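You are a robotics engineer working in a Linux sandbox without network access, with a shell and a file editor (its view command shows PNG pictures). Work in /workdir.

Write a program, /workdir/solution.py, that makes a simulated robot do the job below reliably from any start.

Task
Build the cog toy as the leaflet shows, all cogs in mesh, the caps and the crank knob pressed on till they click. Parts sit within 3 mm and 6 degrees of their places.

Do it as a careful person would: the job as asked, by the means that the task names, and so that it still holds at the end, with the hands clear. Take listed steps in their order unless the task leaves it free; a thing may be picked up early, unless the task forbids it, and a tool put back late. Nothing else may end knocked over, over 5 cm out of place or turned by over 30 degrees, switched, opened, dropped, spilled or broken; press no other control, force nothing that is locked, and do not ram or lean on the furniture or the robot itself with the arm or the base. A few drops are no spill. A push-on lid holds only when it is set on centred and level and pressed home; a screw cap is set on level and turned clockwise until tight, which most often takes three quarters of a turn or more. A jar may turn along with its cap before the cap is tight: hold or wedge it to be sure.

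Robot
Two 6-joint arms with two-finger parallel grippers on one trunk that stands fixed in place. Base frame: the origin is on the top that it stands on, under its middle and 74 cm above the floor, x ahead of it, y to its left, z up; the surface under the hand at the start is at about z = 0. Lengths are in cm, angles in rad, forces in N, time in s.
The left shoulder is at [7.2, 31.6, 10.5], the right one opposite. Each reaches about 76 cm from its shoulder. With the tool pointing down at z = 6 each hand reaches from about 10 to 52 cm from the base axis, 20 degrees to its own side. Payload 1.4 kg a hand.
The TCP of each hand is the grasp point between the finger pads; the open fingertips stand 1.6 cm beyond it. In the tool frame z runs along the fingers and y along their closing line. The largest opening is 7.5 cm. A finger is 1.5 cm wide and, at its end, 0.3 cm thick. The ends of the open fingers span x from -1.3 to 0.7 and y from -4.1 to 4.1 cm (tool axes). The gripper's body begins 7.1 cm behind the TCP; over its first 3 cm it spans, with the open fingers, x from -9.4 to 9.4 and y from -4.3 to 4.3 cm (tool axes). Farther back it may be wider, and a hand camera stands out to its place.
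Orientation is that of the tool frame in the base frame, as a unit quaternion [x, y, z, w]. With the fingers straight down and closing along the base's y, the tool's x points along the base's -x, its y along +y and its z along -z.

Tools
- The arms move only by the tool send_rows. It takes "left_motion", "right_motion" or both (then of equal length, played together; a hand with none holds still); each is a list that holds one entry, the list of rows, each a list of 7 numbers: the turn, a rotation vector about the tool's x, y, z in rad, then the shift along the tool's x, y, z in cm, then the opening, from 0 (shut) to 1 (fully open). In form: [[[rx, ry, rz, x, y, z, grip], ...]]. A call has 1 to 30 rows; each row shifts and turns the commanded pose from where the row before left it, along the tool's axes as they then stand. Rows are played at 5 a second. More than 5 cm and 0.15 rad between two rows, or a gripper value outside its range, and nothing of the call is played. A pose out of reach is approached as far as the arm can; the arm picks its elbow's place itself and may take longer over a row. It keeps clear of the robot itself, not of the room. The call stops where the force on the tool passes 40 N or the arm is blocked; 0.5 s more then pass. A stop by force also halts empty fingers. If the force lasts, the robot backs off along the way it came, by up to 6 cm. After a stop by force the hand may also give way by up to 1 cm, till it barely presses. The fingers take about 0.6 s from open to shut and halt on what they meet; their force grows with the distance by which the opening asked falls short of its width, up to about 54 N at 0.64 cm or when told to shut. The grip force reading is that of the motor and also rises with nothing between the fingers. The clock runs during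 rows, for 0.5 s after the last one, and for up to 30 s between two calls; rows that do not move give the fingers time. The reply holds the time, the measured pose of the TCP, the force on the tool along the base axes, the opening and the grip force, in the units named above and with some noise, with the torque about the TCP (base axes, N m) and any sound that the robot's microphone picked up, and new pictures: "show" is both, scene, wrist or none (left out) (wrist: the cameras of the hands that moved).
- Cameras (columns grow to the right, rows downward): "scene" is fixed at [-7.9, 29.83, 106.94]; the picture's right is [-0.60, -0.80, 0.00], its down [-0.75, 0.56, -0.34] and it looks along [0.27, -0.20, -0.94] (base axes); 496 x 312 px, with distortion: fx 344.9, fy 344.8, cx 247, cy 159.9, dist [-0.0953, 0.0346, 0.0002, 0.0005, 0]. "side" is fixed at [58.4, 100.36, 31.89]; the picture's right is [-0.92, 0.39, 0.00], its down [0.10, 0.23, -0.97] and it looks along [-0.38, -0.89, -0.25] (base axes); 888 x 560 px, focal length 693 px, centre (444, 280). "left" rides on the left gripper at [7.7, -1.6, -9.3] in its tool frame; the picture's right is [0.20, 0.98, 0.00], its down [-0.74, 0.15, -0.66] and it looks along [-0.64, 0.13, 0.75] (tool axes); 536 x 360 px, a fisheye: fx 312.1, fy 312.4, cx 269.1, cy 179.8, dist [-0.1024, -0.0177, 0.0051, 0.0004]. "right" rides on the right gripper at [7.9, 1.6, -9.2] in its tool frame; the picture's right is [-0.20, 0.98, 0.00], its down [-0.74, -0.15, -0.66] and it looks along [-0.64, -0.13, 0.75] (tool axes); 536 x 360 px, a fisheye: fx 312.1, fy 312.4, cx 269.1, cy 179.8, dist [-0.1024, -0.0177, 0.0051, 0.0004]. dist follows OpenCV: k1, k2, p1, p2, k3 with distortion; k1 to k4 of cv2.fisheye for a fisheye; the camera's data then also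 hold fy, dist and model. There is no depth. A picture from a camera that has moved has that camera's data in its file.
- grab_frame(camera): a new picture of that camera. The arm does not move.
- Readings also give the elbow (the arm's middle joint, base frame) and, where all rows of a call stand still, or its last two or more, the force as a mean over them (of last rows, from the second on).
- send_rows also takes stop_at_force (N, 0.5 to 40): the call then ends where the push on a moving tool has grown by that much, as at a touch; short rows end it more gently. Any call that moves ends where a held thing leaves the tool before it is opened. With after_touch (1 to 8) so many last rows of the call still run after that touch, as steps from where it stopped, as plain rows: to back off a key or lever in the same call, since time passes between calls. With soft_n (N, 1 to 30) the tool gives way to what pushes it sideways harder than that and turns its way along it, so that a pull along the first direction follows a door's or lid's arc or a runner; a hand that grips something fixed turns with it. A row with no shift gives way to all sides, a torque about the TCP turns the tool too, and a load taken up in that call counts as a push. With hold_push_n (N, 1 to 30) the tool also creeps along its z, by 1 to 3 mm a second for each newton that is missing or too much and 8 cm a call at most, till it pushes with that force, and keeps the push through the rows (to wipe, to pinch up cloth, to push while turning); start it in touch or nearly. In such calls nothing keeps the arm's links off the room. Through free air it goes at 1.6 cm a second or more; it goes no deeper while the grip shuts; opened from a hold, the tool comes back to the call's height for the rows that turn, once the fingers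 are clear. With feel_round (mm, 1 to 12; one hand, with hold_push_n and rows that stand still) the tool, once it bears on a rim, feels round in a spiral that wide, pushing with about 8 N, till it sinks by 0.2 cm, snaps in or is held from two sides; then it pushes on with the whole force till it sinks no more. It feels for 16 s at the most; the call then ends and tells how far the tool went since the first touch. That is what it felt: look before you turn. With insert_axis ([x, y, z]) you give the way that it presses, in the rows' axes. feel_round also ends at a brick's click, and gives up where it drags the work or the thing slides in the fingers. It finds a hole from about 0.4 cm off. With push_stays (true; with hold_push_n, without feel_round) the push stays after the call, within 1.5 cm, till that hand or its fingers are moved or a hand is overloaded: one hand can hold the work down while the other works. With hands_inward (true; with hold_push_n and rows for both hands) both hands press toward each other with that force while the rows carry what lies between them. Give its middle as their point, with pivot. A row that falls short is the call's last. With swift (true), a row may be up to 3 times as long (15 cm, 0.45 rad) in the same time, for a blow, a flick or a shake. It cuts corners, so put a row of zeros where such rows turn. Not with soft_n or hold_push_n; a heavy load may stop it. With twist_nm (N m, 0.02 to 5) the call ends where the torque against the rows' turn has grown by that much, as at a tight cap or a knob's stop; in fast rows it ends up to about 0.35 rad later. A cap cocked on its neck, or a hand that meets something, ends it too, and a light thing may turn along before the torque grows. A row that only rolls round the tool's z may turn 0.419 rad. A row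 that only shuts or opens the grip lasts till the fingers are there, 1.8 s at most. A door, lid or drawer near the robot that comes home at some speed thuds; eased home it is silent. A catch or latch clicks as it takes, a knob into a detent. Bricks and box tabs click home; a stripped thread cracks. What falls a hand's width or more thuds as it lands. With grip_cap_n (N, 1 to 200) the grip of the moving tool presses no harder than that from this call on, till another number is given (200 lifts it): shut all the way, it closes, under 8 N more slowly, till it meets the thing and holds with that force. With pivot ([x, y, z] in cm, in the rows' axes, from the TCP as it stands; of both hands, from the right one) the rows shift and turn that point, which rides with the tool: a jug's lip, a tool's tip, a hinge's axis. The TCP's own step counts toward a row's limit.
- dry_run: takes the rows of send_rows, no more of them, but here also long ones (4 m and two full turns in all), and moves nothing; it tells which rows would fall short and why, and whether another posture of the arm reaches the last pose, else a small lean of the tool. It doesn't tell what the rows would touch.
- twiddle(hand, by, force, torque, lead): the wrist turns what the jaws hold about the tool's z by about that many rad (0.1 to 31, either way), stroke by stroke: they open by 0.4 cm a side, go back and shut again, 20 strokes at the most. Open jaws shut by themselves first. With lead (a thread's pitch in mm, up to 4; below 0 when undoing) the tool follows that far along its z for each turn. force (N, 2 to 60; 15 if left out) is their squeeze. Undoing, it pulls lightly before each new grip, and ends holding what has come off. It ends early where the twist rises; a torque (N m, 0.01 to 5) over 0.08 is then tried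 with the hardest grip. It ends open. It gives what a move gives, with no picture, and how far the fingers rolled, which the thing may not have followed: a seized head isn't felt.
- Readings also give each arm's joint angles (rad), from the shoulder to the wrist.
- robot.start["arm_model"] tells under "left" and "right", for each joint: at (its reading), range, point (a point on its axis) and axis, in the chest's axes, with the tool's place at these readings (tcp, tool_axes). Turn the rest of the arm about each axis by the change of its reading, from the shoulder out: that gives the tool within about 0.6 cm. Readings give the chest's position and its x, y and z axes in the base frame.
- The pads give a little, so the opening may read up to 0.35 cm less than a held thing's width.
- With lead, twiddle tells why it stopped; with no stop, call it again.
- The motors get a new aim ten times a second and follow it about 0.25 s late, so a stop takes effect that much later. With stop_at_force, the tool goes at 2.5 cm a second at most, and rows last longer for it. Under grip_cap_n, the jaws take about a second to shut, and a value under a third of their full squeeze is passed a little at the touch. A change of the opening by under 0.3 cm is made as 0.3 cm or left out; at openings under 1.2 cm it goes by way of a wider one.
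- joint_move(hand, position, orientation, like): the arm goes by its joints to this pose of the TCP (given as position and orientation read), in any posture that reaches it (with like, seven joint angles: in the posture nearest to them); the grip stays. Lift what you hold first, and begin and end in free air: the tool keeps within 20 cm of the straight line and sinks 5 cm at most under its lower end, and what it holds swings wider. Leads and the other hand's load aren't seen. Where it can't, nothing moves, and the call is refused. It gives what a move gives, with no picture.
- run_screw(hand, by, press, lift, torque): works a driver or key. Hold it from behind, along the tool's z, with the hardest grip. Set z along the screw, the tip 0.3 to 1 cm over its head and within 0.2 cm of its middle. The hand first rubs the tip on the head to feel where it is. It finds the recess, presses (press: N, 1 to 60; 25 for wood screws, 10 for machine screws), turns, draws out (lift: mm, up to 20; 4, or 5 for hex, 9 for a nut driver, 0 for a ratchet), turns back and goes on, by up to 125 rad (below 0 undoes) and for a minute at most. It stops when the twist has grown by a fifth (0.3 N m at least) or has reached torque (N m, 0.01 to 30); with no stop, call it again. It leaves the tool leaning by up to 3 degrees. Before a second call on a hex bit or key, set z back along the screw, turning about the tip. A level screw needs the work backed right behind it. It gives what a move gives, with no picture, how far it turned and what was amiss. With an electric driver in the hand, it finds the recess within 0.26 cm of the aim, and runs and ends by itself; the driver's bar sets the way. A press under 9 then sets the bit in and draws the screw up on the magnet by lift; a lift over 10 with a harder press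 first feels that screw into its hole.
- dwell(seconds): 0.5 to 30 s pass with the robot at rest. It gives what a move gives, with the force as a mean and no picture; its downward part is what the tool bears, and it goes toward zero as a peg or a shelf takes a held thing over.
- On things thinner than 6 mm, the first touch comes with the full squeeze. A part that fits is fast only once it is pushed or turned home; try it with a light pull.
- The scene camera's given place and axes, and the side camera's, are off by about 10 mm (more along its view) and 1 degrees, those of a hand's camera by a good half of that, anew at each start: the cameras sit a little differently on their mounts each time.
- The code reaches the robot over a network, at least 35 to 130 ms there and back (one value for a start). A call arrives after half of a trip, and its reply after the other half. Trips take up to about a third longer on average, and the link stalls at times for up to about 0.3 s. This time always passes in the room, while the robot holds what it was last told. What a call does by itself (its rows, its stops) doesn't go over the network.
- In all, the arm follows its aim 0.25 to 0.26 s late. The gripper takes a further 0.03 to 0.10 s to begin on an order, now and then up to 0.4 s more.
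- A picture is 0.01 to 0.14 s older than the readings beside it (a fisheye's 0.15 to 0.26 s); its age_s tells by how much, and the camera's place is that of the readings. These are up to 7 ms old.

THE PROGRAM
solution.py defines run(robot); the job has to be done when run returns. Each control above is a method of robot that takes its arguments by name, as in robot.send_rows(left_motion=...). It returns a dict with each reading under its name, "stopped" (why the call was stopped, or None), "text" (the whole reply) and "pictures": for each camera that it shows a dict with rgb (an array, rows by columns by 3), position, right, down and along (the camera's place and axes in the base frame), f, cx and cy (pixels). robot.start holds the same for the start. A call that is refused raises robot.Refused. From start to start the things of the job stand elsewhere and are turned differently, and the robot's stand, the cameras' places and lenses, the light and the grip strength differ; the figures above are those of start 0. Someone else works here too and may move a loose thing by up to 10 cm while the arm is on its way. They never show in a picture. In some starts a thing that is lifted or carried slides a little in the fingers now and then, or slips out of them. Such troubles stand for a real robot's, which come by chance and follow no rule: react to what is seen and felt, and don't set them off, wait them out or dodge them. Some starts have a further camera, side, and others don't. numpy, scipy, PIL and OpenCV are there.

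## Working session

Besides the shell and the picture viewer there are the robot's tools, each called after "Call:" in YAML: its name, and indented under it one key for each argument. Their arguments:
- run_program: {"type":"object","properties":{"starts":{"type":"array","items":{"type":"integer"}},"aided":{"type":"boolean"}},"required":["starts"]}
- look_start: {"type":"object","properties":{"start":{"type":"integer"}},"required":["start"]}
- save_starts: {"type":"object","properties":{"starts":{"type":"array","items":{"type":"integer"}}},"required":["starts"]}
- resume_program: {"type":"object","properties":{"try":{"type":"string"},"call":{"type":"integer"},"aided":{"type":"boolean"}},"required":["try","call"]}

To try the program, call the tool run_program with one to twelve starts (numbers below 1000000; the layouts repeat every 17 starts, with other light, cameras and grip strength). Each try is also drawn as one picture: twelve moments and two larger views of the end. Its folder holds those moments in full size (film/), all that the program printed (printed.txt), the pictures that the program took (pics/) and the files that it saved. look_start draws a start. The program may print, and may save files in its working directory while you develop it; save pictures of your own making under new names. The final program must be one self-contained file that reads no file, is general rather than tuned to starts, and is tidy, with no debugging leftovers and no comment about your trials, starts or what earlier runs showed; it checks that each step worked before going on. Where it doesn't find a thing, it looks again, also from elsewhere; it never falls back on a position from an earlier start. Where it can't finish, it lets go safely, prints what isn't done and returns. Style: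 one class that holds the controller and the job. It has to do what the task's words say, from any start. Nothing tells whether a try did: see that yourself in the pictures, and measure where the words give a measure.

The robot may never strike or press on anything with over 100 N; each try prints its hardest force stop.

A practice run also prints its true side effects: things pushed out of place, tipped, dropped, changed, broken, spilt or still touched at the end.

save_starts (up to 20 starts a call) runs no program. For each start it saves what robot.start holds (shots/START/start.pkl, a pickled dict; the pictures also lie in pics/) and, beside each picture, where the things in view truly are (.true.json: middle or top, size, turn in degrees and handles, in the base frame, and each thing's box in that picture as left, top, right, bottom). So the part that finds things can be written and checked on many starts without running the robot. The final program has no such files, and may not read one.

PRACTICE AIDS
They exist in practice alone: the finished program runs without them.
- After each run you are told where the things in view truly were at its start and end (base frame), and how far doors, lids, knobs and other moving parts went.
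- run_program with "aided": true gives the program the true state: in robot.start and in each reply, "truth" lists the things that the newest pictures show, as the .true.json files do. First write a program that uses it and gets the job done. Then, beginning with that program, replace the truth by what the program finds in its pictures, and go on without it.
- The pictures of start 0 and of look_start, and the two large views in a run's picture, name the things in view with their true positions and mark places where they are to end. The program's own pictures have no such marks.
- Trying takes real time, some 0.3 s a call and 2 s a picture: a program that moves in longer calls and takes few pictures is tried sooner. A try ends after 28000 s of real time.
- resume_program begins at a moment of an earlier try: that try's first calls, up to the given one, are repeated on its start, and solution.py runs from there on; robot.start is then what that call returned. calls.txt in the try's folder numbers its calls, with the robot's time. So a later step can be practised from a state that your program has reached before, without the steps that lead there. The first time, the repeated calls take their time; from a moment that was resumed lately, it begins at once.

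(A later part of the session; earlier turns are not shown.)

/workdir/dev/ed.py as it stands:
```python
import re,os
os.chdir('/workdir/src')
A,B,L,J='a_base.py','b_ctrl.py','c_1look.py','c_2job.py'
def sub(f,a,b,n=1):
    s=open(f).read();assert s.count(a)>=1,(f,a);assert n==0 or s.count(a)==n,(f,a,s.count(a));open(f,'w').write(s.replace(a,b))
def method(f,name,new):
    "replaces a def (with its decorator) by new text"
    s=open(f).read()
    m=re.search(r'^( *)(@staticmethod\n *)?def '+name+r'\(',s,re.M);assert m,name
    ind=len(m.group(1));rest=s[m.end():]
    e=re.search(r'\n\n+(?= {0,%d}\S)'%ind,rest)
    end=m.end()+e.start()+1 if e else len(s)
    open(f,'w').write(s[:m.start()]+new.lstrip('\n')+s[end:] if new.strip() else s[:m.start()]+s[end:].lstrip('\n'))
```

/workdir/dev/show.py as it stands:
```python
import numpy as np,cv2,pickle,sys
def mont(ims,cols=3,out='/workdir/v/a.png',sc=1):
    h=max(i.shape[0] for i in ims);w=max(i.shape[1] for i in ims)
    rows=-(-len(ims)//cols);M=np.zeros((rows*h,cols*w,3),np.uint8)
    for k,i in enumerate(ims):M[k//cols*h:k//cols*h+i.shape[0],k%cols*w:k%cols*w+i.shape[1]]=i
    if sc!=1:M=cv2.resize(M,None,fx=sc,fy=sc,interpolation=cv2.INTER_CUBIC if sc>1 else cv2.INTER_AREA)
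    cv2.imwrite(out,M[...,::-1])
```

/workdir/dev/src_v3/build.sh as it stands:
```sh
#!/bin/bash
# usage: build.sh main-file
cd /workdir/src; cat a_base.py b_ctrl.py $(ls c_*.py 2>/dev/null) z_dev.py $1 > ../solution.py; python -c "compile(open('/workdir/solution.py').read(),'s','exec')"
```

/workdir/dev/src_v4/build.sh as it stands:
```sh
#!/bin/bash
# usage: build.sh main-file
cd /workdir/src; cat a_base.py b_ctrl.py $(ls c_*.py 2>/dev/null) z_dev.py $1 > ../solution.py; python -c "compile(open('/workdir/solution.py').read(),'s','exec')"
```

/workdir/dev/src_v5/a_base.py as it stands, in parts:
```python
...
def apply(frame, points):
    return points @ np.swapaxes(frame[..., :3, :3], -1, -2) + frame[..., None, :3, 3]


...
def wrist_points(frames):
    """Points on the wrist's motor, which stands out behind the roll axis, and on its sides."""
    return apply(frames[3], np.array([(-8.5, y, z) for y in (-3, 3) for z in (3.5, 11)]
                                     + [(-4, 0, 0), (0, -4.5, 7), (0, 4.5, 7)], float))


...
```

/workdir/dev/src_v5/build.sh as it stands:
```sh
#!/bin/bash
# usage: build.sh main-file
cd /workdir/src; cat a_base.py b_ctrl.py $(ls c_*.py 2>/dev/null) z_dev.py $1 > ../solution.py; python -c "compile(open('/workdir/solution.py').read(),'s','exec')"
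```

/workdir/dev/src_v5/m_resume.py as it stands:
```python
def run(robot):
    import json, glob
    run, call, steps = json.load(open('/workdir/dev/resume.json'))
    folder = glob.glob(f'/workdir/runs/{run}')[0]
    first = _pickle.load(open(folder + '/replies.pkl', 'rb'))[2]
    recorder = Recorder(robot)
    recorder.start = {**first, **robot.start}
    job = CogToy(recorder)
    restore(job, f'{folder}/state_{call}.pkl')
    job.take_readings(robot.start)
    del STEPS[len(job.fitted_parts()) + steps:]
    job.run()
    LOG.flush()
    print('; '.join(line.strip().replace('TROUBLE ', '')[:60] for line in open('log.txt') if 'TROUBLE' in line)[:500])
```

```bash
cd /workdir; sed -n 280,545p src/c_2job.py; cat src/z_dev.py src/m_main.py src/m_stress.py src/m_stress2.py
```

```text
                found.score = found.support - (.08 + 3 / found.count) * bool(slack) - .06 * norm(change)
                found.slack = slack  #dbg
                best = found if found.score > best.score else best
        self.log('  held', round(best.score, 2), getattr(best, 'slack', None), getattr(best, 'count', 0), gap(best.pose, part.pose) @ axes)  #dbg
        part.pose, part.in_hand = best.pose, inv(tool) @ best.pose
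        return best  #dbg

    def let_go(self, hand, rise, **options):
        hand.held = None
        self.set_grip(hand, hand.opening + 1.1)
        try:
            self.glide(hand, raised(self.tool(hand), rise), **options)
        except RuntimeError:
            self.back_off()

    def put_down(self, part, plan):
        """Sets a held part on the table, if the picture shows the spot still free."""
        hand = plan.hand
        self.travel(hand, raised(plan.goal, HOVER) @ plan.take, below=HOVER, still=3, show='wrist')
        view = self.look(hand)
        self.measure_held(view, part)
        self.register([view])
        ground, goal = self.heights(), plan.goal @ inv(part.in_hand)
        if not np.isfinite(self.effort(hand, goal[None], HOVER, ground, hand.opening + 1, part)[0]):
            raise RuntimeError(f'there is no room to put the {part.kind} down')
        self.close_in(hand, goal, (.7,), 1)
        self.sink(hand, self.tool(hand)[2, 3] - goal[2, 3] + .2)
        lean = np.round(slant(-plan.goal) / (np.pi / 2)) * np.pi / 2
        part.pose = resting(part.kind, middle_of(part.kind, part.pose) * (1, 1, 0), heading(part.pose), lean)
        part.odd = part.balked = False
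        self.let_go(hand, HOVER)
        if KINDS[part.kind].teeth and posture(part.pose) == 'lying':
            self.forget(part)

    def line_up(self, part, step, hand, height, twist):
        """Looks at the held part and the board together, and brings it right over its peg."""
        view = self.look(hand)
        self.measure_held(view, part)
        board = self.locate_board(view)
        if board is None:
            self.find_board(list(self.views_of(self.board.pose[:3, 3], 3)))
            raise RuntimeError('the board was not where it had been')
        seats = board @ self.seats(step)
        seat = seats[(seats[:, :3, 0] @ part.pose[:3, 0]).argmax()]
        if step.kind in MATES:
            seat = seat @ about('z', twist * 2 * np.pi / KINDS[step.kind].teeth)
        else:
            seat = seat @ about('z', wrap(heading(part.pose) - heading(seat)))
        goal = seat @ inv(part.in_hand)
        end = self.span(step)[1]
        if not np.isfinite(self.effort(hand, raised(goal, end)[None], height - end, self.heights(),
                                       hand.opening + 1)[0]):
            raise RuntimeError(f'the {step.kind} can not be put on as it is held')
        self.close_in(hand, goal, (height + .6, height + .3), .09)
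        return seat

    def press_home(self, part, hand, seat, top):
        """Presses a cap or the knob on till it clicks, once it has found its peg."""
        def on_peg():
            return part.pose[2, 3] < seat[2, 3] + top - .6
        clicks = self.clicks
        self.sink(hand, part.pose[2, 3] - seat[2, 3] + .35)
        if not on_peg():
            self.feel(hand)
            self.log('  felt', gap(part.pose, seat)[:3])  #dbg
        if self.clicks == clicks and on_peg():
            self.press(hand)

    def slide_on(self, part, step, hand, seat, top):
        """Slides a spacer or a cog down its axle; tells whether it got there."""
        def above():
            return part.pose[2, 3] - seat[2, 3]
        if self.sink(hand, above() - top + 1.1) > .65:
            self.feel(hand)
            self.log('  felt', gap(part.pose, seat)[:3])  #dbg
            if above() > top - .6:
                return False
        if step.kind in MATES and above() > .7 and self.sink(hand, above() - .3) > .55:
            return False
        end = self.span(step)[1]
        if above() > end:
            self.sink(hand, above() - end + .1)
        return above() < end + .55

    def bring_home(self, part, step, hand, seat):
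        """Takes a part down its peg; tells whether it got there. A click settles that, and a
        spacer or a cog that slips from the fingers on the way may well have."""
        clicks, top = self.clicks, self.span(step)[0]
        try:
            if step.kind not in PRESSED:
                return self.slide_on(part, step, hand, seat, top)
            self.press_home(part, hand, seat, top)
        except RuntimeError:
            if self.clicks == clicks if step.kind in PRESSED else hand.held:
                raise
            if not hand.held:
                self.parts.append(part)
            return True
        return self.clicks > clicks

    def put_on(self, part, step, plan):
        """Puts a held part on its peg; a click or a picture tells that it sits at its place."""
        hand, top = plan.hand, self.span(step)[0]
        hover = raised(plan.goal, top + 1 - self.span(step)[1]) @ plan.take
        self.travel(hand, raised(hover, .6), below=top + 1.6 - self.span(step)[1], still=1)
        for twist in (0, 0, .25, -.25, .5):
            self.glide(hand, hover, still=2, show='wrist')
            seat = self.line_up(part, step, hand, top, twist)
            hover = raised(seat, top + 1) @ inv(part.in_hand)
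            if self.bring_home(part, step, hand, seat):
                break
            self.glide(hand, raised(self.tool(hand), hover[2, 3] + .6 - self.tool(hand)[2, 3]))
        else:
            part.balked = True
            raise RuntimeError(f'the {step.kind} does not go on')
        part.seat = self.seats(step)[0]
        part.seat = part.seat @ about('z', heading(part.pose) - heading(self.board.pose @ part.seat))
        rise = hover[2, 3] + .6 - self.tool(hand)[2, 3]
        if step.kind in PRESSED:
            self.let_go(hand, rise)
            return
        self.let_go(hand, rise, still=3, show='wrist')
        if not self.sits(self.look(hand), part) and not any(
                self.sits(view, part) for view in self.views_of((self.board.pose @ part.seat)[:3, 3], 3)):
            part.pose, part.seat = self.board.pose @ part.seat, None
            self.forget(part)
            raise RuntimeError(f'the {step.kind} does not sit at its place')

    def sits(self, view, part):
        board = self.locate_board(view)
        found = board is not None and self.fit_seated(view, part, board, .3)
        self.log('  check', found and (round(found.support, 2), found.count, gap(found.pose, board @ part.seat)))  #dbg
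        return bool(found) and found.support > .45 and norm(gap(found.pose, board @ part.seat)[:3]) < .3

    # ------------------------------------------------------------ the job

    def count_loose(self, kind):
        return sum(part.kind == kind for part in self.loose_parts())

    def fell_into_place(self, step, views):
        """Whether a lost spacer or cog has dropped down its own axle; then it counts as put on."""
        seat = self.seats(step)[0]
        seen, shown = self.evidence(step.kind, self.board.pose @ seat, views)
        self.log('  seat', seen, shown)  #dbg
        if step.kind in PRESSED or shown.sum() < .6 * seen.sum() + .1:
            return False
        part = self.add_part(step.kind, self.board.pose @ seat, seat)
        if any(self.sits(views[index], part) for index in np.argsort(-shown)[:3]):
            return True
        self.parts.pop()
        return False

    def search(self, step):
        """Looks for a part of a step's kind where one was last seen, on the board if that is near
        and, if no other is known, over the whole table."""
        def found(views):
            if views and self.fell_into_place(step, views):
                return True
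            self.register(views, step.kind)
            return self.count_loose(step.kind) > known
        known, spot = self.count_loose(step.kind), self.last_seen.pop(step.kind, None)
        board = self.board.pose[:3, 3]
        if spot is not None:
            views = list(self.views_of(spot, 3))
            if found(views) or norm(spot - board) < 20 and found(views + list(self.views_of(board, 4))) or known:
                return
        for hand in sorted(self.hands, key=lambda hand: -self.tool(hand)[1, 3] * hand.side):
            self.park(self.hands[1 - hand.index])
            if found([self.develop(view) for view in self.sweep(hand)]):
                return
        if not found(list(self.views_of(board, 5))):
            raise RuntimeError(f'no {step.kind} is in sight')

    def back_off(self):
        """After a trouble, takes a hand that is down among the things straight up."""
        for hand in self.hands:
            ground = self.heights()
            for _ in range(3):
                if self.room(hand, hand.angles, ground, hand.opening, hand.held) > 1:
                    break
                try:
                    self.glide(hand, raised(self.tool(hand), 2))
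                except RuntimeError:
                    break

    def advance(self, step):
        """Makes one move toward the end of a step."""
        held = next((hand.held for hand in self.hands if hand.held), None)
        wanted = needed(step.kind, len(self.fitted_parts()))
        if not held and self.count_loose(step.kind) < (wanted if step.kind in self.last_seen else 1):
            self.log('== search', step.kind)  #dbg
            self.search(step)
            return
        part, plan = (held, self.route(held, step)) if held else self.choose(step)
        self.log('==', step.kind, step.axle, 'held' if held else 'free', part and (part.pose[:3, 3], posture(part.pose), round(plan.cost, 1)), *((plan.hand.name, 'board' if plan.on_board else plan.goal[:3, 3], 'open', round(float(plan.opening), 1), 'lean', round(float((part.pose @ plan.take)[2, 1]), 2), 'tilts', round(float(slant(part.pose @ plan.take) / DEG)), round(float(slant(plan.goal @ plan.take) / DEG))) if plan and np.isfinite(plan.cost) else ()))  #dbg
        if not np.isfinite(plan.cost):
            raise RuntimeError(f'there is nowhere to put the {step.kind}')
        plan.hand.tried.append((plan.goal if held else part.pose) @ plan.take)
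        if not held:
            self.pick(part, plan)
        elif plan.on_board:
            self.put_on(part, step, plan)
        else:
            self.put_down(part, plan)
        plan.hand.tried.pop()

    def build(self):
        """Works through the leaflet's steps."""
        while len(self.fitted_parts()) < len(STEPS):
            done, began, troubles = len(self.fitted_parts()), self.reply['time'], []
            for hand in self.hands:
                hand.tried = []
            for _ in range(60):
                self.robot.checkpoint(self)  #dbg
                try:
                    self.advance(STEPS[done])
                except (RuntimeError, self.robot.Refused) as trouble:
                    self.log('TROUBLE', trouble)  #dbg
                    troubles.append(str(trouble))
                    self.back_off()
                if len(self.fitted_parts()) > done or self.reply['time'] > began + PATIENCE:
                    break
            if len(self.fitted_parts()) == done:
                raise RuntimeError(troubles[-1] if troubles else 'no move helped')

    def set_aside(self, hand):
        """Sets down what a hand holds: on a bare spot or, failing that, right where it is."""
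        part, ground = hand.held, self.heights()
        spots = self.free_spots(part, ground)
        goals = np.concatenate([self.rests(part, spots, how) for how in POSTURES]).reshape(1, -1, 4, 4)
        for _ in range(5):
            plan = hand.held and self.plans(part, goals, HOVER, ground, False)[0]
            if plan and np.isfinite(plan.cost):
                hand.tried.append(plan.goal @ plan.take)
                with suppress(RuntimeError):
                    self.put_down(part, plan)
        if hand.held:
            self.sink(hand, self.room(hand, hand.angles, ground, hand.opening, part))
            self.let_go(hand, HOVER)

    def finish(self):
        """Leaves both hands empty and out of the way."""
        for hand in sorted(self.hands, key=lambda hand: not hand.held):
            try:
                if hand.held:
                    self.set_aside(hand)
                self.park(hand)
            except (RuntimeError, self.robot.Refused) as trouble:
                print(f'The {hand.name} hand stays where it is, because {trouble}.')

    def run(self):
        try:
            if not self.board:  #dbg
                self.get_bearings()  #dbg
            self.build()
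        except (RuntimeError, self.robot.Refused) as trouble:
            missing = [f'{step.kind} at axle {step.axle + 1}' for step in STEPS[len(self.fitted_parts()):]]
            print(f'Stopped because {trouble}. Not put on: {", ".join(missing)}.')
        else:
            print('The cog toy is built.')
        self.finish()


import pickle as _pickle, time as _time, traceback as _tb
np.set_printoptions(precision=2, suppress=True, linewidth=200)


class Recorder:
    def __init__(self, robot):
        self._robot, self.Refused, self.start = robot, robot.Refused, robot.start
        self._file = open('replies.pkl', 'wb')
        self.calls = 0
        self._dump('start', {}, robot.start)

    def _dump(self, name, args, reply):
        if isinstance(reply, dict):
            reply = dict(reply)
            reply['pictures'] = {k: {**p, 'rgb': cv2.imencode('.png', p['rgb'], [cv2.IMWRITE_PNG_COMPRESSION, 1])[1]}
                                 for k, p in (reply.get('pictures') or {}).items()}
        _pickle.dump((name, args, reply), self._file)
        self._file.flush()

    def checkpoint(self, job):
        with open(f'state_{self.calls}.pkl', 'wb') as f:
            _pickle.dump({k: v for k, v in vars(job).items() if k not in ('robot', 'models', 'furniture', 'reply')}, f)

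    def __getattr__(self, name):
        def call(**args):
            self.calls += 1
            try:
                reply = getattr(self._robot, name)(**args)
            except self.Refused as error:
                self._dump(name, args, str(error))
                raise
            self._dump(name, args, reply)
            return reply
        return call


LOG = open('log.txt', 'w')


def restore(job, path):
    vars(job).update(_pickle.load(open(path, 'rb')))
    job.furniture = job.map_furniture()


def run(robot):
    CogToy(Recorder(robot)).run()
    LOG.flush()
    print('; '.join(line.strip().replace('TROUBLE ', '')[:60] for line in open('log.txt') if 'TROUBLE' in line)[:500])


class Stress(Recorder):
    job, rate, injected = None, 1., []

    def send_rows(self, **args):
        send = Recorder.__getattr__(self, 'send_rows')
        hand = next((h for h in self.job.hands if h.held and h.name + '_motion' in args), None)
        if hand and 'feel_round' not in args:
            rows = args[hand.name + '_motion'][0]
            length = sum(norm(row[3:6]) for row in rows)
            chance = self.rate * (.16 if length > 8 else .07 if length > 3 else .015)
            if length > .3 and self.rng.random() < chance and len(self.injected) < 6:
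                k = self.rng.integers(len(rows)) if length < 8 or self.rng.random() < .5 else max(0, len(rows) - 1 - self.rng.integers(5))
                wide = min(1, (hand.opening + .9) / 7.5)
                rows = rows[:k] + [row[:6] + [wide] for row in rows[k:k + 2]] + [[0] * 6 + [wide]] * 2 + [[0.] * 7] * 2
                reply = send(**{hand.name + '_motion': [rows[:30]], 'show': 'none'})
                reply['stopped'] = 'injected: the held thing left the tool'
                self.injected.append(f'{self.calls} {hand.held.kind}')
                print(self.calls, 'INJECT', hand.held.kind, reply[hand.name + '_position'], file=LOG, flush=True)
                return reply
        return send(**args)


def run(robot):
    stress = Stress(robot)
    stress.rng = np.random.default_rng(int(robot.start['pictures']['scene']['rgb'].sum()) + 1)
    stress.job = CogToy(stress)
    stress.job.run()
    LOG.flush()
    print('injected', stress.injected)
    print('; '.join(line.strip().replace('TROUBLE ', '')[:50] for line in open('log.txt') if 'TROUBLE' in line and 'slipped' not in line and 'clear way' not in line)[:400])


class Stress(Recorder):
    job, rate, injected = None, 1., []

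    def send_rows(self, **args):
        send = Recorder.__getattr__(self, 'send_rows')
        hand = next((h for h in self.job.hands if h.held and h.name + '_motion' in args), None)
        if hand and 'feel_round' not in args:
            rows = args[hand.name + '_motion'][0]
            length = sum(norm(row[3:6]) for row in rows)
            end = self.job.tool(hand)
            for row in rows:
                end = end @ pose(row[3:6], row[:3])
            local = apply(inv(self.job.board.pose), end[None, :3, 3])[0]
            over = abs(local[0]) < 15 and abs(local[1]) < 8
            chance = self.rate * over * (.3 if length > 8 else .1 if end[2, 3] > 6 else .02)
            if length > .3 and self.rng.random() < chance and len(self.injected) < 7 and sum(hand.held.kind in each for each in self.injected) < 2:
                k = self.rng.integers(len(rows)) if length < 8 else max(0, len(rows) - 1 - self.rng.integers(6))
                wide = min(1, (hand.opening + .9) / 7.5)
                rows = rows[:k] + [row[:6] + [wide] for row in rows[k:k + 2]] + [[0] * 6 + [wide]] * 2 + [[0.] * 7] * 2
                reply = send(**{hand.name + '_motion': [rows[:30]], 'show': 'none'})
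                reply['stopped'] = 'injected: the held thing left the tool'
                self.injected.append(f'{self.calls} {hand.held.kind}')
                print(self.calls, 'INJECT', hand.held.kind, reply[hand.name + '_position'], file=LOG, flush=True)
                return reply
        return send(**args)


def run(robot):
    stress = Stress(robot)
    stress.rng = np.random.default_rng(int(robot.start['pictures']['scene']['rgb'].sum()) + 1)
    stress.job = CogToy(stress)
    stress.job.run()
    LOG.flush()
    print('injected', stress.injected)
    print('; '.join(line.strip().replace('TROUBLE ', '')[:50] for line in open('log.txt') if 'TROUBLE' in line and 'slipped' not in line and 'clear way' not in line)[:400])
```

```bash
cd /workdir; python - <<'E'
import sys;sys.path.insert(0,'/workdir/dev')
from ed import *
sub(A,'''    return apply(frames[3], np.array([(-8.5, y, z) for y in (-3, 3) for z in (3.5, 11)]
                                     + [(-4, 0, 0), (0, -4.5, 7), (0, 4.5, 7)], float))''',
'''    profile = [(-8.5, z) for z in np.linspace(3.5, 11, 6)] + [(x, 11) for x in (-7, -5.5, -4)]
    motor = [(x, y, z) for x, z in profile for y in np.linspace(-3, 3, 5)]
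    return apply(frames[3], np.array(motor + [(-4, 0, 0), (0, -4.5, 7), (0, 4.5, 7)]))''')
E
cat src/m_flip.py; cat dev/t_p3.py; ls runs 2>/dev/null | tail -5; ls
```

```text
class Flipper(CogToy):
    flips = {}

    def advance(self, step):
        if KINDS[step.kind].teeth and self.flips.get(step.kind, 0) < 4 and self.count_loose(step.kind) and not any(h.held for h in self.hands):
            self.flips[step.kind] = self.flips.get(step.kind, 0) + 1
            part = next(p for p in self.loose_parts() if p.kind == step.kind)
            ground = self.heights(without=part)
            spots = self.free_spots(part, ground)[:8]
            spec = KINDS[part.kind]
            goals = resting(part.kind, spots[:, None] + max(0, 8.6 - 2 * spec.radius) * UP, np.arange(12) * np.pi / 6, 108 * DEG)
            goals = (goals[:, :, None] @ twins(part.kind)).reshape(-1, 4, 4)
            best = Record(cost=np.inf)
            takes = twins(part.kind) @ pose((-spec.radius * np.cos(2 * np.pi / spec.teeth) - .3, 0, .9)) @ about('y', np.pi - 42 * DEG) @ pose(-PAD)
            for hand in self.hands:
                for take, c in zip(takes, self.effort(hand, part.pose @ takes, HOVER, ground, 5.2)):
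                    tools = goals @ take
                    k = np.flatnonzero(slant(tools) < 70 * DEG)
                    if len(k) and np.isfinite(c):
                        cost = self.effort(hand, tools[k], HOVER, ground, 4.6) + c
                        if cost.min() < best.cost:
                            best = Record(cost=cost.min(), hand=hand, take=take, width=3.6, opening=5.2, goal=goals[k[cost.argmin()]], on_board=False)
            self.log('== FLIP', step.kind, best.cost)
            if np.isfinite(best.cost):
                self.pick(part, best)
                if best.hand.held:
                    self.flips[step.kind] = 9
                    self.put_down(part, best)
            return
        super().advance(step)


def run(robot):
    Flipper(Recorder(robot)).run()
    LOG.flush()
    print('; '.join(line.strip().replace('TROUBLE ', '')[:60] for line in open('log.txt') if 'TROUBLE' in line)[:500])
import t_plan
from t_plan import *
for run in sys.argv[1:]:
    t_plan.LOG=open(f'/tmp/plan_{run}.txt','w')
    call=min(int(f.split('_')[-1][:-4]) for f in glob.glob(folder(run)+'/state_*.pkl'))
    job=Fake(Record(start=decode(next(entries(run))[2]),calls=0,checkpoint=lambda j:0,Refused=Refused))
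    vars(job).update(pickle.load(open(f'{folder(run)}/state_{call}.pkl','rb')));job.furniture=job.map_furniture()
    job.parts=[p for p in job.parts if p.looks>.8]
    for p in job.parts:p.balked=False
    t=time.time();job.run();print(run,'picks',job.moves,'robot s',round(job.rows/5),'cpu',round(time.time()-t),flush=True)
021_start7
022_start12
022_start3
023_start12
023_start3
dev
pics
runs
shots
solution.py
src
start0
v
```

```bash
cd /workdir; grep -n "\.pixels\b\|\.agree\b\|\.outline\b\|\.spread\b" src/[abc]_*.py | grep -v '#dbg'; echo ---; grep -n "#dbg" src/[abc]_*.py | awk -F: '{print $1}' | uniq -c; src/build.sh m_stress.py; python -m pyflakes solution.py 2>&1 | head
```

```text
---
     13 src/b_ctrl.py
     12 src/c_1look.py
     15 src/c_2job.py
python3.13: No module named pyflakes
```

Call:
run_program:
  starts: [0,8,10,13,14,16]
  aided: true

```text
start 0: the program ran to its end; ended at 807 s after 493 calls; force stops 0; side effects: none; picture: runs/024_start0/film.png
truly, at the start (base frame, cm): cog board middle [30.8, 21.1, 3.7], turned -82.0 degrees; red cog middle [16.3, -11.4, 1.1], turned 36.0 degrees; tall spacer middle [19.4, 59.5, 1.2], turned 150.0 degrees; yellow cog middle [13.2, 9.7, 1.4], turned 172.0 degrees; short spacer middle [49.7, 50.8, 0.5], turned -96.0 degrees; green cog middle [41.3, -0.9, 1.1], turned 9.0 degrees; short spacer middle [16.8, 18.0, 0.5], turned 142.0 degrees; blue cog middle [28.6, 45.5, 1.1], turned -111.0 degrees; short spacer middle [4.2, 8.7, 0.5], turned 146.0 degrees; purple cog middle [20.7, -23.9, 1.1], turned 122.0 degrees; short spacer middle [31.1, -30.2, 0.5], turned 15.0 degrees; axle cap middle [35.7, 58.7, 0.8], turned 93.0 degrees; axle cap middle [47.1, 38.9, 0.8], turned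 -16.0 degrees; axle cap middle [39.9, 46.3, 0.8], turned 10.0 degrees; axle cap middle [53.4, -18.2, 0.8], turned 172.0 degrees; axle cap middle [28.0, -14.8, 0.8], turned 52.0 degrees
truly, at the end (base frame, cm): cog board middle [30.8, 21.1, 3.7], turned -82.0 degrees; red cog middle [30.4, 29.9, 5.5], turned 54.0 degrees; tall spacer middle [30.5, 29.9, 3.2], turned 85.0 degrees; yellow cog middle [28.7, 24.2, 4.3], turned -175.0 degrees; short spacer middle [31.2, 15.9, 2.5], turned 30.0 degrees; green cog middle [33.7, 20.9, 4.0], turned 179.0 degrees; short spacer middle [28.7, 24.2, 2.5], turned 148.0 degrees; blue cog middle [31.3, 15.9, 4.0], turned 166.0 degrees; short spacer middle [33.8, 20.9, 2.5], turned 139.0 degrees; purple cog middle [34.7, 11.6, 4.0], turned -10.0 degrees; short spacer middle [34.8, 11.7, 2.5], turned 109.0 degrees; axle cap middle [31.2, 16.0, 5.9], turned 54.0 degrees; axle cap middle [28.7, 24.2, 6.4], turned -113.0 degrees; axle cap middle [30.5, 30.0, 7.4], turned -12.0 degrees; axle cap middle [34.8, 11.7, 5.9], turned 36.0 degrees; axle cap middle [33.8, 20.9, 5.9], turned 135.0 degrees
The cog toy is built.
injected ['108 short spacer', '143 short spacer', '306 cap', '314 cap', '367 cap', '408 knob']
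307 injected: the held thing left the tool

start 8: the program ran to its end; ended at 1032 s after 575 calls; force stops 0; side effects: none; picture: runs/024_start8/film.png
truly, at the start (base frame, cm): cog board middle [29.3, -8.5, 3.7], turned -91.0 degrees; red cog middle [30.7, -31.0, 1.1], turned -89.0 degrees; tall spacer middle [37.7, 12.4, 1.2], turned -70.0 degrees; yellow cog middle [22.2, 14.6, 1.4], turned -79.0 degrees; short spacer middle [46.0, 9.2, 0.5], turned 131.0 degrees; green cog middle [40.4, -45.2, 1.1], turned 23.0 degrees; short spacer middle [39.2, 20.8, 0.5], turned -136.0 degrees; blue cog middle [26.7, 29.8, 1.1], turned 63.0 degrees; short spacer middle [39.7, -28.3, 0.5], turned -37.0 degrees; purple cog middle [47.6, -28.1, 1.1], turned 119.0 degrees; short spacer middle [20.0, -29.8, 0.5], turned -110.0 degrees; axle cap middle [8.2, 0.5, 0.8], turned -146.0 degrees; axle cap middle [47.6, 19.0, 0.8], turned -53.0 degrees; axle cap middle [17.5, 7.1, 0.8], turned -85.0 degrees; axle cap middle [42.1, -38.1, 0.8], turned -83.0 degrees; axle cap middle [43.2, -18.9, 0.8], turned 153.0 degrees
truly, at the end (base frame, cm): cog board middle [29.3, -8.5, 3.7], turned -91.0 degrees; red cog middle [30.3, 0.3, 5.5], turned 96.0 degrees; tall spacer middle [30.3, 0.3, 3.2], turned -10.0 degrees; yellow cog middle [27.7, -5.2, 4.3], turned -114.0 degrees; short spacer middle [31.7, -18.4, 2.5], turned 24.0 degrees; green cog middle [32.2, -9.1, 4.0], turned 44.0 degrees; short spacer middle [28.9, -13.7, 2.5], turned -109.0 degrees; blue cog middle [28.9, -13.7, 4.0], turned 107.0 degrees; short spacer middle [27.7, -5.1, 2.5], turned 23.0 degrees; purple cog middle [31.7, -18.4, 4.0], turned 48.0 degrees; short spacer middle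 [32.2, -9.2, 2.5], turned -18.0 degrees; axle cap middle [28.9, -13.7, 5.9], turned -9.0 degrees; axle cap middle [35.6, -16.2, 3.0], turned -128.0 degrees; axle cap middle [30.3, 0.3, 7.4], turned 1.0 degrees; axle cap middle [32.2, -9.2, 5.9], turned -23.0 degrees; axle cap middle [27.6, -5.1, 6.4], turned -163.0 degrees
Stopped because no hand can take the cap. Not put on: cap at axle 5, knob at axle 1.
injected ['174 green cog', '242 blue cog', '320 cap', '379 cap']
243 injected: the held thing left the tool; 409 no hand can take the cap; 417 no hand can take the cap; 423 no hand can take the cap; 429 no hand can take the cap; 435 no hand can take the cap; 441 no hand can take the cap; 447 no hand can take the cap; 453 no hand can take the cap; 459 no hand can take the cap; 465 no hand can take the cap; 471 no hand can take the cap; 477 no hand can take the c

start 10: the program ran to its end; ended at 739 s after 484 calls; force stops 0; side effects: none; picture: runs/024_start10/film.png
truly, at the start (base frame, cm): cog board middle [33.0, -13.5, 3.7], turned -179.0 degrees; red cog middle [41.8, -41.8, 1.1], turned 75.0 degrees; tall spacer middle [24.3, -0.9, 1.2], turned 82.0 degrees; yellow cog middle [31.2, 1.9, 1.4], turned 93.0 degrees; short spacer middle [38.1, 20.2, 0.5], turned 86.0 degrees; green cog middle [29.9, -60.3, 1.1], turned 111.0 degrees; short spacer middle [51.1, -25.2, 0.5], turned 76.0 degrees; blue cog middle [8.9, 10.4, 1.1], turned -42.0 degrees; short spacer middle [52.9, -54.5, 0.5], turned -118.0 degrees; purple cog middle [8.3, -61.6, 1.1], turned -168.0 degrees; short spacer middle [16.0, -29.6, 0.5], turned -35.0 degrees; axle cap middle [15.7, 23.6, 0.8], turned -115.0 degrees; axle cap middle [9.4, -11.3, 0.8],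 turned -17.0 degrees; axle cap middle [27.6, 13.6, 0.8], turned 134.0 degrees; axle cap middle [25.4, -34.8, 0.8], turned 162.0 degrees; axle cap middle [42.6, -53.1, 0.8], turned 10.0 degrees
truly, at the end (base frame, cm): cog board middle [33.2, -13.9, 3.7], turned 180.0 degrees; red cog middle [42.0, -14.8, 5.5], turned 153.0 degrees; tall spacer middle [42.0, -14.8, 3.2], turned 38.0 degrees; yellow cog middle [36.5, -12.2, 4.3], turned 143.0 degrees; short spacer middle [28.0, -13.5, 2.5], turned -21.0 degrees; green cog middle [32.5, -16.7, 4.0], turned -177.0 degrees; short spacer middle [36.5, -12.2, 2.5], turned -48.0 degrees; blue cog middle [28.1, -13.5, 4.0], turned 8.0 degrees; short spacer middle [32.5, -16.8, 2.5], turned -14.0 degrees; purple cog middle [23.2, -16.4, 4.0], turned -30.0 degrees; short spacer middle [23.3, -16.5, 2.5], turned 24.0 degrees; axle cap middle [23.3, -16.5, 5.9], turned -72.0 degrees; axle cap middle [42.0, -14.8, 7.4], turned -168.0 degrees; axle cap middle [28.0, -13.5, 5.9], turned 148.0 degrees; axle cap middle [36.5, -12.2, 6.4], turned 160.0 degrees; axle cap middle [32.6, -16.8, 5.9], turned 148.0 degrees
The cog toy is built.
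injected ['61 short spacer', '170 yellow cog', '194 yellow cog', '214 yellow cog', '277 blue cog', '296 blue cog']

start 13: the program ran to its end; ended at 756 s after 475 calls; force stops 0; side effects: none; picture: runs/024_start13/film.png
truly, at the start (base frame, cm): cog board middle [29.2, -0.2, 3.7], turned -7.0 degrees; red cog middle [26.0, -28.9, 1.1], turned -120.0 degrees; tall spacer middle [42.6, 22.7, 1.2], turned 13.0 degrees; yellow cog middle [21.9, 18.2, 1.4], turned -81.0 degrees; short spacer middle [44.7, 16.4, 0.5], turned -61.0 degrees; green cog middle [50.5, -37.6, 1.1], turned -39.0 degrees; short spacer middle [25.7, 32.7, 0.5], turned 21.0 degrees; blue cog middle [35.2, 33.3, 1.1], turned 115.0 degrees; short spacer middle [37.4, -27.4, 0.5], turned -146.0 degrees; purple cog middle [16.4, -15.0, 1.1], turned 90.0 degrees; short spacer middle [50.5, -28.2, 0.5], turned 20.0 degrees; axle cap middle [33.4, 18.9, 0.8], turned 91.0 degrees; axle cap middle [45.4, 43.6, 0.8], turned -4.0 degrees; axle cap middle [25.4, 37.1, 0.8], turned -85.0 degrees; axle cap middle [36.2, -35.1, 0.8], turned 26.0 degrees; axle cap middle [32.4, -13.1, 0.8], turned 118.0 degrees
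truly, at the end (base frame, cm): cog board middle [29.2, -0.2, 3.7], turned -7.0 degrees; red cog middle [20.5, 1.7, 5.5], turned 1.0 degrees; tall spacer middle [20.5, 1.7, 3.2], turned 18.0 degrees; yellow cog middle [25.7, -1.6, 4.3], turned 97.0 degrees; short spacer middle [25.7, -1.6, 2.5], turned 162.0 degrees; green cog middle [30.1, 2.7, 4.0], turned -151.0 degrees; short spacer middle [30.1, 2.6, 2.5], turned 108.0 degrees; blue cog middle [34.3, -1.1, 4.0], turned 178.0 degrees; short spacer middle [34.3, -1.1, 2.5], turned -91.0 degrees; purple cog middle [39.4, 1.3, 4.0], turned -98.0 degrees; short spacer middle [39.3, 1.3, 2.5], turned 179.0 degrees; axle cap middle [34.3, -1.1, 5.9], turned 12.0 degrees; axle cap middle [30.1, 2.6, 5.9], turned -68.0 degrees; axle cap middle [20.5, 1.6, 7.4], turned -165.0 degrees; axle cap middle [39.4, 1.3, 5.9], turned 66.0 degrees; axle cap middle [25.7, -1.6, 6.4], turned 132.0 degrees
The cog toy is built.
injected ['129 tall spacer', '206 blue cog', '261 red cog', '315 cap', '352 cap']

start 14: the program ran to its end; ended at 746 s after 497 calls; force stops 0; side effects: none; picture: runs/024_start14/film.png
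truly, at the start (base frame, cm): cog board middle [24.6, -16.0, 3.7], turned -86.0 degrees; red cog middle [15.1, -43.9, 1.1], turned 141.0 degrees; tall spacer middle [54.5, -1.8, 1.2], turned -69.0 degrees; yellow cog middle [0.6, -14.5, 1.4], turned 176.0 degrees; short spacer middle [24.5, 5.3, 0.5], turned 177.0 degrees; green cog middle [3.3, -56.8, 1.1], turned 105.0 degrees; short spacer middle [27.6, 13.1, 0.5], turned 27.0 degrees; blue cog middle [19.8, 15.1, 1.1], turned 35.0 degrees; short spacer middle [38.0, -25.9, 0.5], turned 71.0 degrees; purple cog middle [39.2, -60.1, 1.1], turned -139.0 degrees; short spacer middle [28.5, -50.6, 0.5], turned -151.0 degrees; axle cap middle [13.1, 23.9, 0.8], turned 41.0 degrees; axle cap middle [37.4, -18.7, 0.8], turned -120.0 degrees; axle cap middle [44.3, -30.9, 0.8], turned -165.0 degrees; axle cap middle [29.4, -55.0, 0.8], turned -125.0 degrees; crank knob middle [30.1, -38.3, 0.9], turned -161.0 degrees
truly, at the end (base frame, cm): cog board middle [24.7, -16.0, 3.7], turned -87.0 degrees; red cog middle [24.9, -7.1, 5.5], turned -70.0 degrees; tall spacer middle [25.0, -7.2, 3.2], turned -138.0 degrees; yellow cog middle [22.8, -12.8, 4.3], turned 10.0 degrees; short spacer middle [27.6, -16.4, 2.5], turned 148.0 degrees; green cog middle [27.6, -16.5, 4.0], turned -120.0 degrees; short spacer middle [27.9, -25.8, 2.5], turned -106.0 degrees; blue cog middle [24.7, -21.2, 4.0], turned 102.0 degrees; short spacer middle [22.7, -12.8, 2.5], turned 112.0 degrees; purple cog middle [27.9, -25.7, 4.0], turned -151.0 degrees; short spacer middle [24.7, -21.2, 2.5], turned -76.0 degrees; axle cap middle [24.7, -21.2, 5.9], turned 158.0 degrees; axle cap middle [27.9, -25.7, 5.9], turned -48.0 degrees; axle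 cap middle [24.9, -7.2, 7.4], turned -87.0 degrees; axle cap middle [27.6, -16.4, 5.9], turned -43.0 degrees; axle cap middle [22.7, -12.8, 6.4], turned 22.0 degrees
The cog toy is built.
injected ['58 short spacer', '108 short spacer', '131 short spacer', '245 purple cog', '295 cap', '468 knob']
191 right hand out of reach, approached as far as

start 16: the program ran to its end; ended at 827 s after 516 calls; force stops 0; side effects: none; picture: runs/024_start16/film.png
truly, at the start (base frame, cm): cog board middle [20.0, 4.6, 3.7], turned -88.0 degrees; red cog middle [14.0, -18.8, 1.1], turned 16.0 degrees; tall spacer middle [33.5, 9.4, 1.2], turned -174.0 degrees; yellow cog middle [36.5, 20.1, 1.4], turned 98.0 degrees; short spacer middle [41.5, 7.4, 0.5], turned 55.0 degrees; green cog middle [26.0, -35.9, 1.1], turned -109.0 degrees; short spacer middle [45.0, 49.6, 0.5], turned -153.0 degrees; blue cog middle [29.2, 47.7, 1.1], turned 39.0 degrees; short spacer middle [27.3, -14.4, 0.5], turned 35.0 degrees; purple cog middle [46.0, -31.5, 1.1], turned -4.0 degrees; short spacer middle [35.3, -23.0, 0.5], turned 155.0 degrees; axle cap middle [22.5, 33.5, 0.8], turned -53.0 degrees; axle cap middle [36.1, 34.0, 0.8], turned -71.0 degrees; axle cap middle [42.2, 2.4, 0.8], turned -27.0 degrees; axle cap middle [48.2, 14.2, 0.8], turned 72.0 degrees; axle cap middle [31.6, -0.9, 0.8], turned 14.0 degrees
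truly, at the end (base frame, cm): cog board middle [20.3, 4.5, 3.7], turned -87.0 degrees; red cog middle [20.5, 13.3, 5.5], turned -22.0 degrees; tall spacer middle [20.6, 13.3, 3.2], turned -172.0 degrees; yellow cog middle [18.4, 7.7, 4.3], turned 44.0 degrees; short spacer middle [20.9, 1.9, 2.5], turned 116.0 degrees; green cog middle [23.2, 4.0, 4.0], turned 5.0 degrees; short spacer middle [23.5, -5.4, 2.5], turned 123.0 degrees; blue cog middle [20.3, -0.7, 3.9], turned -149.0 degrees; short spacer middle [23.2, 4.0, 2.5], turned 170.0 degrees; purple cog middle [23.5, -5.3, 4.0], turned 118.0 degrees; short spacer middle [18.4, 7.7, 2.5], turned -102.0 degrees; axle cap middle [18.3, 7.6, 6.4], turned -142.0 degrees; axle cap middle [20.6, 13.3, 7.4], turned -115.0 degrees; axle cap middle [20.3, -0.7, 5.9], turned -116.0 degrees; axle cap middle [23.5, -5.3, 5.9], turned 88.0 degrees; axle cap middle [23.2, 4.0, 5.9], turned 71.0 degrees
The cog toy is built.
injected ['91 short spacer', '113 short spacer', '137 short spacer', '184 green cog', '202 green cog', '249 green cog']
```

```bash
cd /workdir; cat dev/lg.sh; dev/lg.sh 024_start8 375 425 "glide|travel|turned" 230; cat dev/t_v.py; cat dev/st.py
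```

```text
#!/bin/bash
# lg.sh run from to [exclude]
awk -v a=$2 -v b=$3 '$1>=a && $1<=b' /workdir/runs/$1/log.txt | grep -v "${4:-turned}" | sed 's/np.float..//g; s/array//g; s/the commanded pose is now the measured one//; /REPLY {.stops so far/d; s/  */ /g; s/((/(/g' | cut -c1-${5:-200}
375 gripped 1.95
376 glide [0. 0. 3.5] miss [-0.17 -0.04 -0.85] [0.16 0.77 0.11] F [-0.3, -0.4, -0.1]
376 == cap 3 held ([46.84, 19.12, 2.64]), 'upright', (1.4)) left board open 1.9 lean 0.01 tilts 10 10
378 travel left [ 28.6 -13.77 9.71] way 2 rows 13 1.39 0.45
379 INJECT cap [28.84, -14.3, 10.57]
379 REPLY {'stopped': 'injected: the held thing left the tool', 'heard': 'thud'} opening 0.0
381 TROUBLE the cap slipped out of the fingers
381 == search cap
382 travel left [18.03 42.02 14. ] way 1 rows 22 3.12 1.2
385 travel right [ 24.77 -16.22 14. ] way 1 rows 11 8.51 1.2
387 travel right [ 31.46 -18.01 14. ] way 1 rows 13 6.54 1.2
389 travel right [26.56 -9.53 14. ] way 1 rows 25 6.32 1.2
390 seat [1. 1. 1.] [0. 0. 0.]
390 new cap [ 35.4 -16.18 3. ] lying 0.79 False
390 seen [ 35.4 -16.18 3. ] lying False 0.79 0.74
390 seen [ 35.24 -16.16 3.01] lying False 0.91 0.86
390 seen [ 35.18 -16.24 2.98] lying False 0.94 0.89
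390 == cap 3 free ([ 7.65, 0.01, -0.02]), 'upright', (2.8)) right board open 3.7 lean 0.0 tilts 18 18
392 travel right [ 8.07 -0.1 5.59] way 1 rows 7 1.88 1.2
393 hover (0.95), 38, ([ 0.21, 0.26, -0.03, 0. , -0. , 0. ]), ([0.02, 0.01, 0.08])) [ 0. -1.52]
394 glide [-0.09 0.37 -2.84] miss [ 0.02 0.08 -0. ] [ 0.19 -0.17 0.03] F [0.2, 0.0, 0.0]
395 glide [-0.02 -0.08 -0.8 ] miss [ 0.01 0.04 -0.05] [ 0.08 -0.04 -0.06] F [-0.2, -0.2, -0.4]
396 gripped 1.95
397 glide [0. 0. 3.5] miss [-0.03 0.01 -0.38] [-0.64 0.31 -0. ] F [0.8, 0.4, -1.0]
397 == cap 3 held ([7.78, 0.18, 3.08]), 'upright', (1.5)) right board open 1.9 lean -0.02 tilts 18 18
398 travel right [ 28.36 -13.44 9.71] way 4 rows 26 1.66 0.91
400 glide [ 0.16 -0.23 -1.01] miss [ 0.02 0.04 -0.06] [-0.2 -0.03 0.18] F [0.4, 0.2, 0.6]
400 held 0.99 0 18 [ 0.05 0.05 0.08 0. -0.01 0. ]
400 blue cog turned 0.3 0.69 106
400 purple cog turned -0.0 0.65 112
400 green cog turned 0.4 0.81 68
400 board 0.67 428 [-0.14 0.12 -0.04 0. 0. 0. ] [0.01 0.01 0.02]
401 glide [-0.13 0.18 -0.33] miss [ 0.19 -0.15 0.03] [-0.06 0.06 0.02] F [0.4, -0.8, 0.3]
402 glide [-0.19 0.15 -0.33] miss [ 0.06 -0.14 -0.05] [-0.18 -0.13 -0.08] F [0.2, 0.4, 0.6]
403 glide [-0.06 0.14 0. ] miss [ 0. -0.02 -0.06] [-0.03 -0.07 0.09] F [0.0, -1.1, -0.9]
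404 glide [ 0. 0. -1.39] miss [ 0.04 -0.02 0.55] [-0.4 -0.68 0. ] F [0.6, -0.3, 2.8]
405 glide [0. 0. 0.2] miss [-0.01 -0.01 -0.19] [0. 0. 0.] F [0.0, 0.3, 1.9]
406 REPLY {'heard': 'snap'} opening 1.95
406 glide [ 0. 0. -2.2] miss [0.12 0. 1.89] [-0.66 -1.14 0.66] F [-3.1, 4.1, 15.8]
407 glide [0. 0. 1.54] miss [-0.09 0.03 -1.42] [0.07 0.3 0.24] F [-0.3, 0.9, 4.3]
409 glide [0. 0. 2.43] miss [ 0.17 0.18 -0.47] [-0.26 0.12 -0.23] F [-0.7, -0.4, -0.4]
409 TROUBLE no hand can take the cap
410 glide [0. 0. 2.] miss [ 0.02 0. -0.06] [ 0.05 0.1 -0.01] F [0.0, 0.4, -0.3]
410 == search cap
412 travel right [ 30.93 -18.69 14. ] way 1 rows 13 2.4 1.2
414 travel right [ 32.73 -12. 14. ] way 1 rows 13 5.73 1.2
416 travel right [ 37.63 -20.48 14. ] way 1 rows 25 6.0 1.2
417 seat [1. 1. 0.66] [0. 0. 0.]
417 new cap [ 35.25 -16.22 3. ] lying 0.79 False
417 seen [ 35.25 -16.22 3. ] lying False 0.79 0.74
417 seen [ 35.19 -16.05 3.01] lying False 0.89 0.84
417 seen [ 35.34 -16.21 3. ] lying False 0.95 0.9
417 TROUBLE no hand can take the cap
417 == search cap
418 travel right [ 31.1 -18.66 14. ] way 1 rows 13 5.89 1.2
420 travel right [ 32.89 -11.97 14. ] way 1 rows 13 5.68 1.2
422 travel right [ 37.79 -20.45 14. ] way 1 rows 25 5.95 1.2
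423 seat [1. 1. 0.62] [0. 0. 0.]
423 new cap [ 35.23 -16.22 3.01] lying 0.74 False
423 seen [ 35.23 -16.22 3.01] lying False 0.74 0.69
423 seen [ 35.25 -16.18 3. ] lying False 0.89 0.84
423 seen [ 35.32 -16.18 2.99] lying False 0.97 0.92
423 TROUBLE no hand can take the cap
423 == search cap
424 travel right [ 31.08 -18.63 14. ] way 1 rows 13 5.89 1.2
from replay import *
from show import *
import itertools
run=sys.argv[1];args=sys.argv[2:];crop=None
if args[0]=='crop': crop=True;args=args[1:]
want=[int(c) for c in args];ims={}
for i,(n,a,r) in enumerate(itertools.islice(entries(run),max(want)+1)):
    if i in want and isinstance(r,dict) and r['pictures']:
        r=decode(r);im=list(r['pictures'].values())[0]['rgb'].copy()
        if crop: im=cv2.resize(im[80:220,190:350],None,fx=2.5,fy=2.5,interpolation=cv2.INTER_CUBIC)
        ims[i]=im;cv2.putText(im,str(i),(5,15),0,.5,(255,255,0))
want=[w for w in want if w in ims]
mont([ims[i] for i in want],3 if len(want)>4 or crop else 2,sc=1 if len(want)>4 or crop else 1.2)
from replay import *
from show import *
import itertools,time
load(globals())
def state(run,call):
    job=CogToy(Record(start=decode(next(entries(run))[2]),calls=call,Refused=Refused))
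    vars(job).update(pickle.load(open(f'{folder(run)}/state_{call}.pkl','rb')));job.furniture=job.map_furniture();return job
def view_at(job,run,call,last={}):
    for i,(n,a,r) in enumerate(itertools.islice(entries(run),call+1)):
        if isinstance(r,dict) and 'left_position' in r and i>job.robot.calls:
            job.take_readings(decode(r) if i==call else r)
    job.robot.calls=call
    hand=[h for h in job.hands if h.name in job.reply['pictures']][0];return job.look(hand)
```

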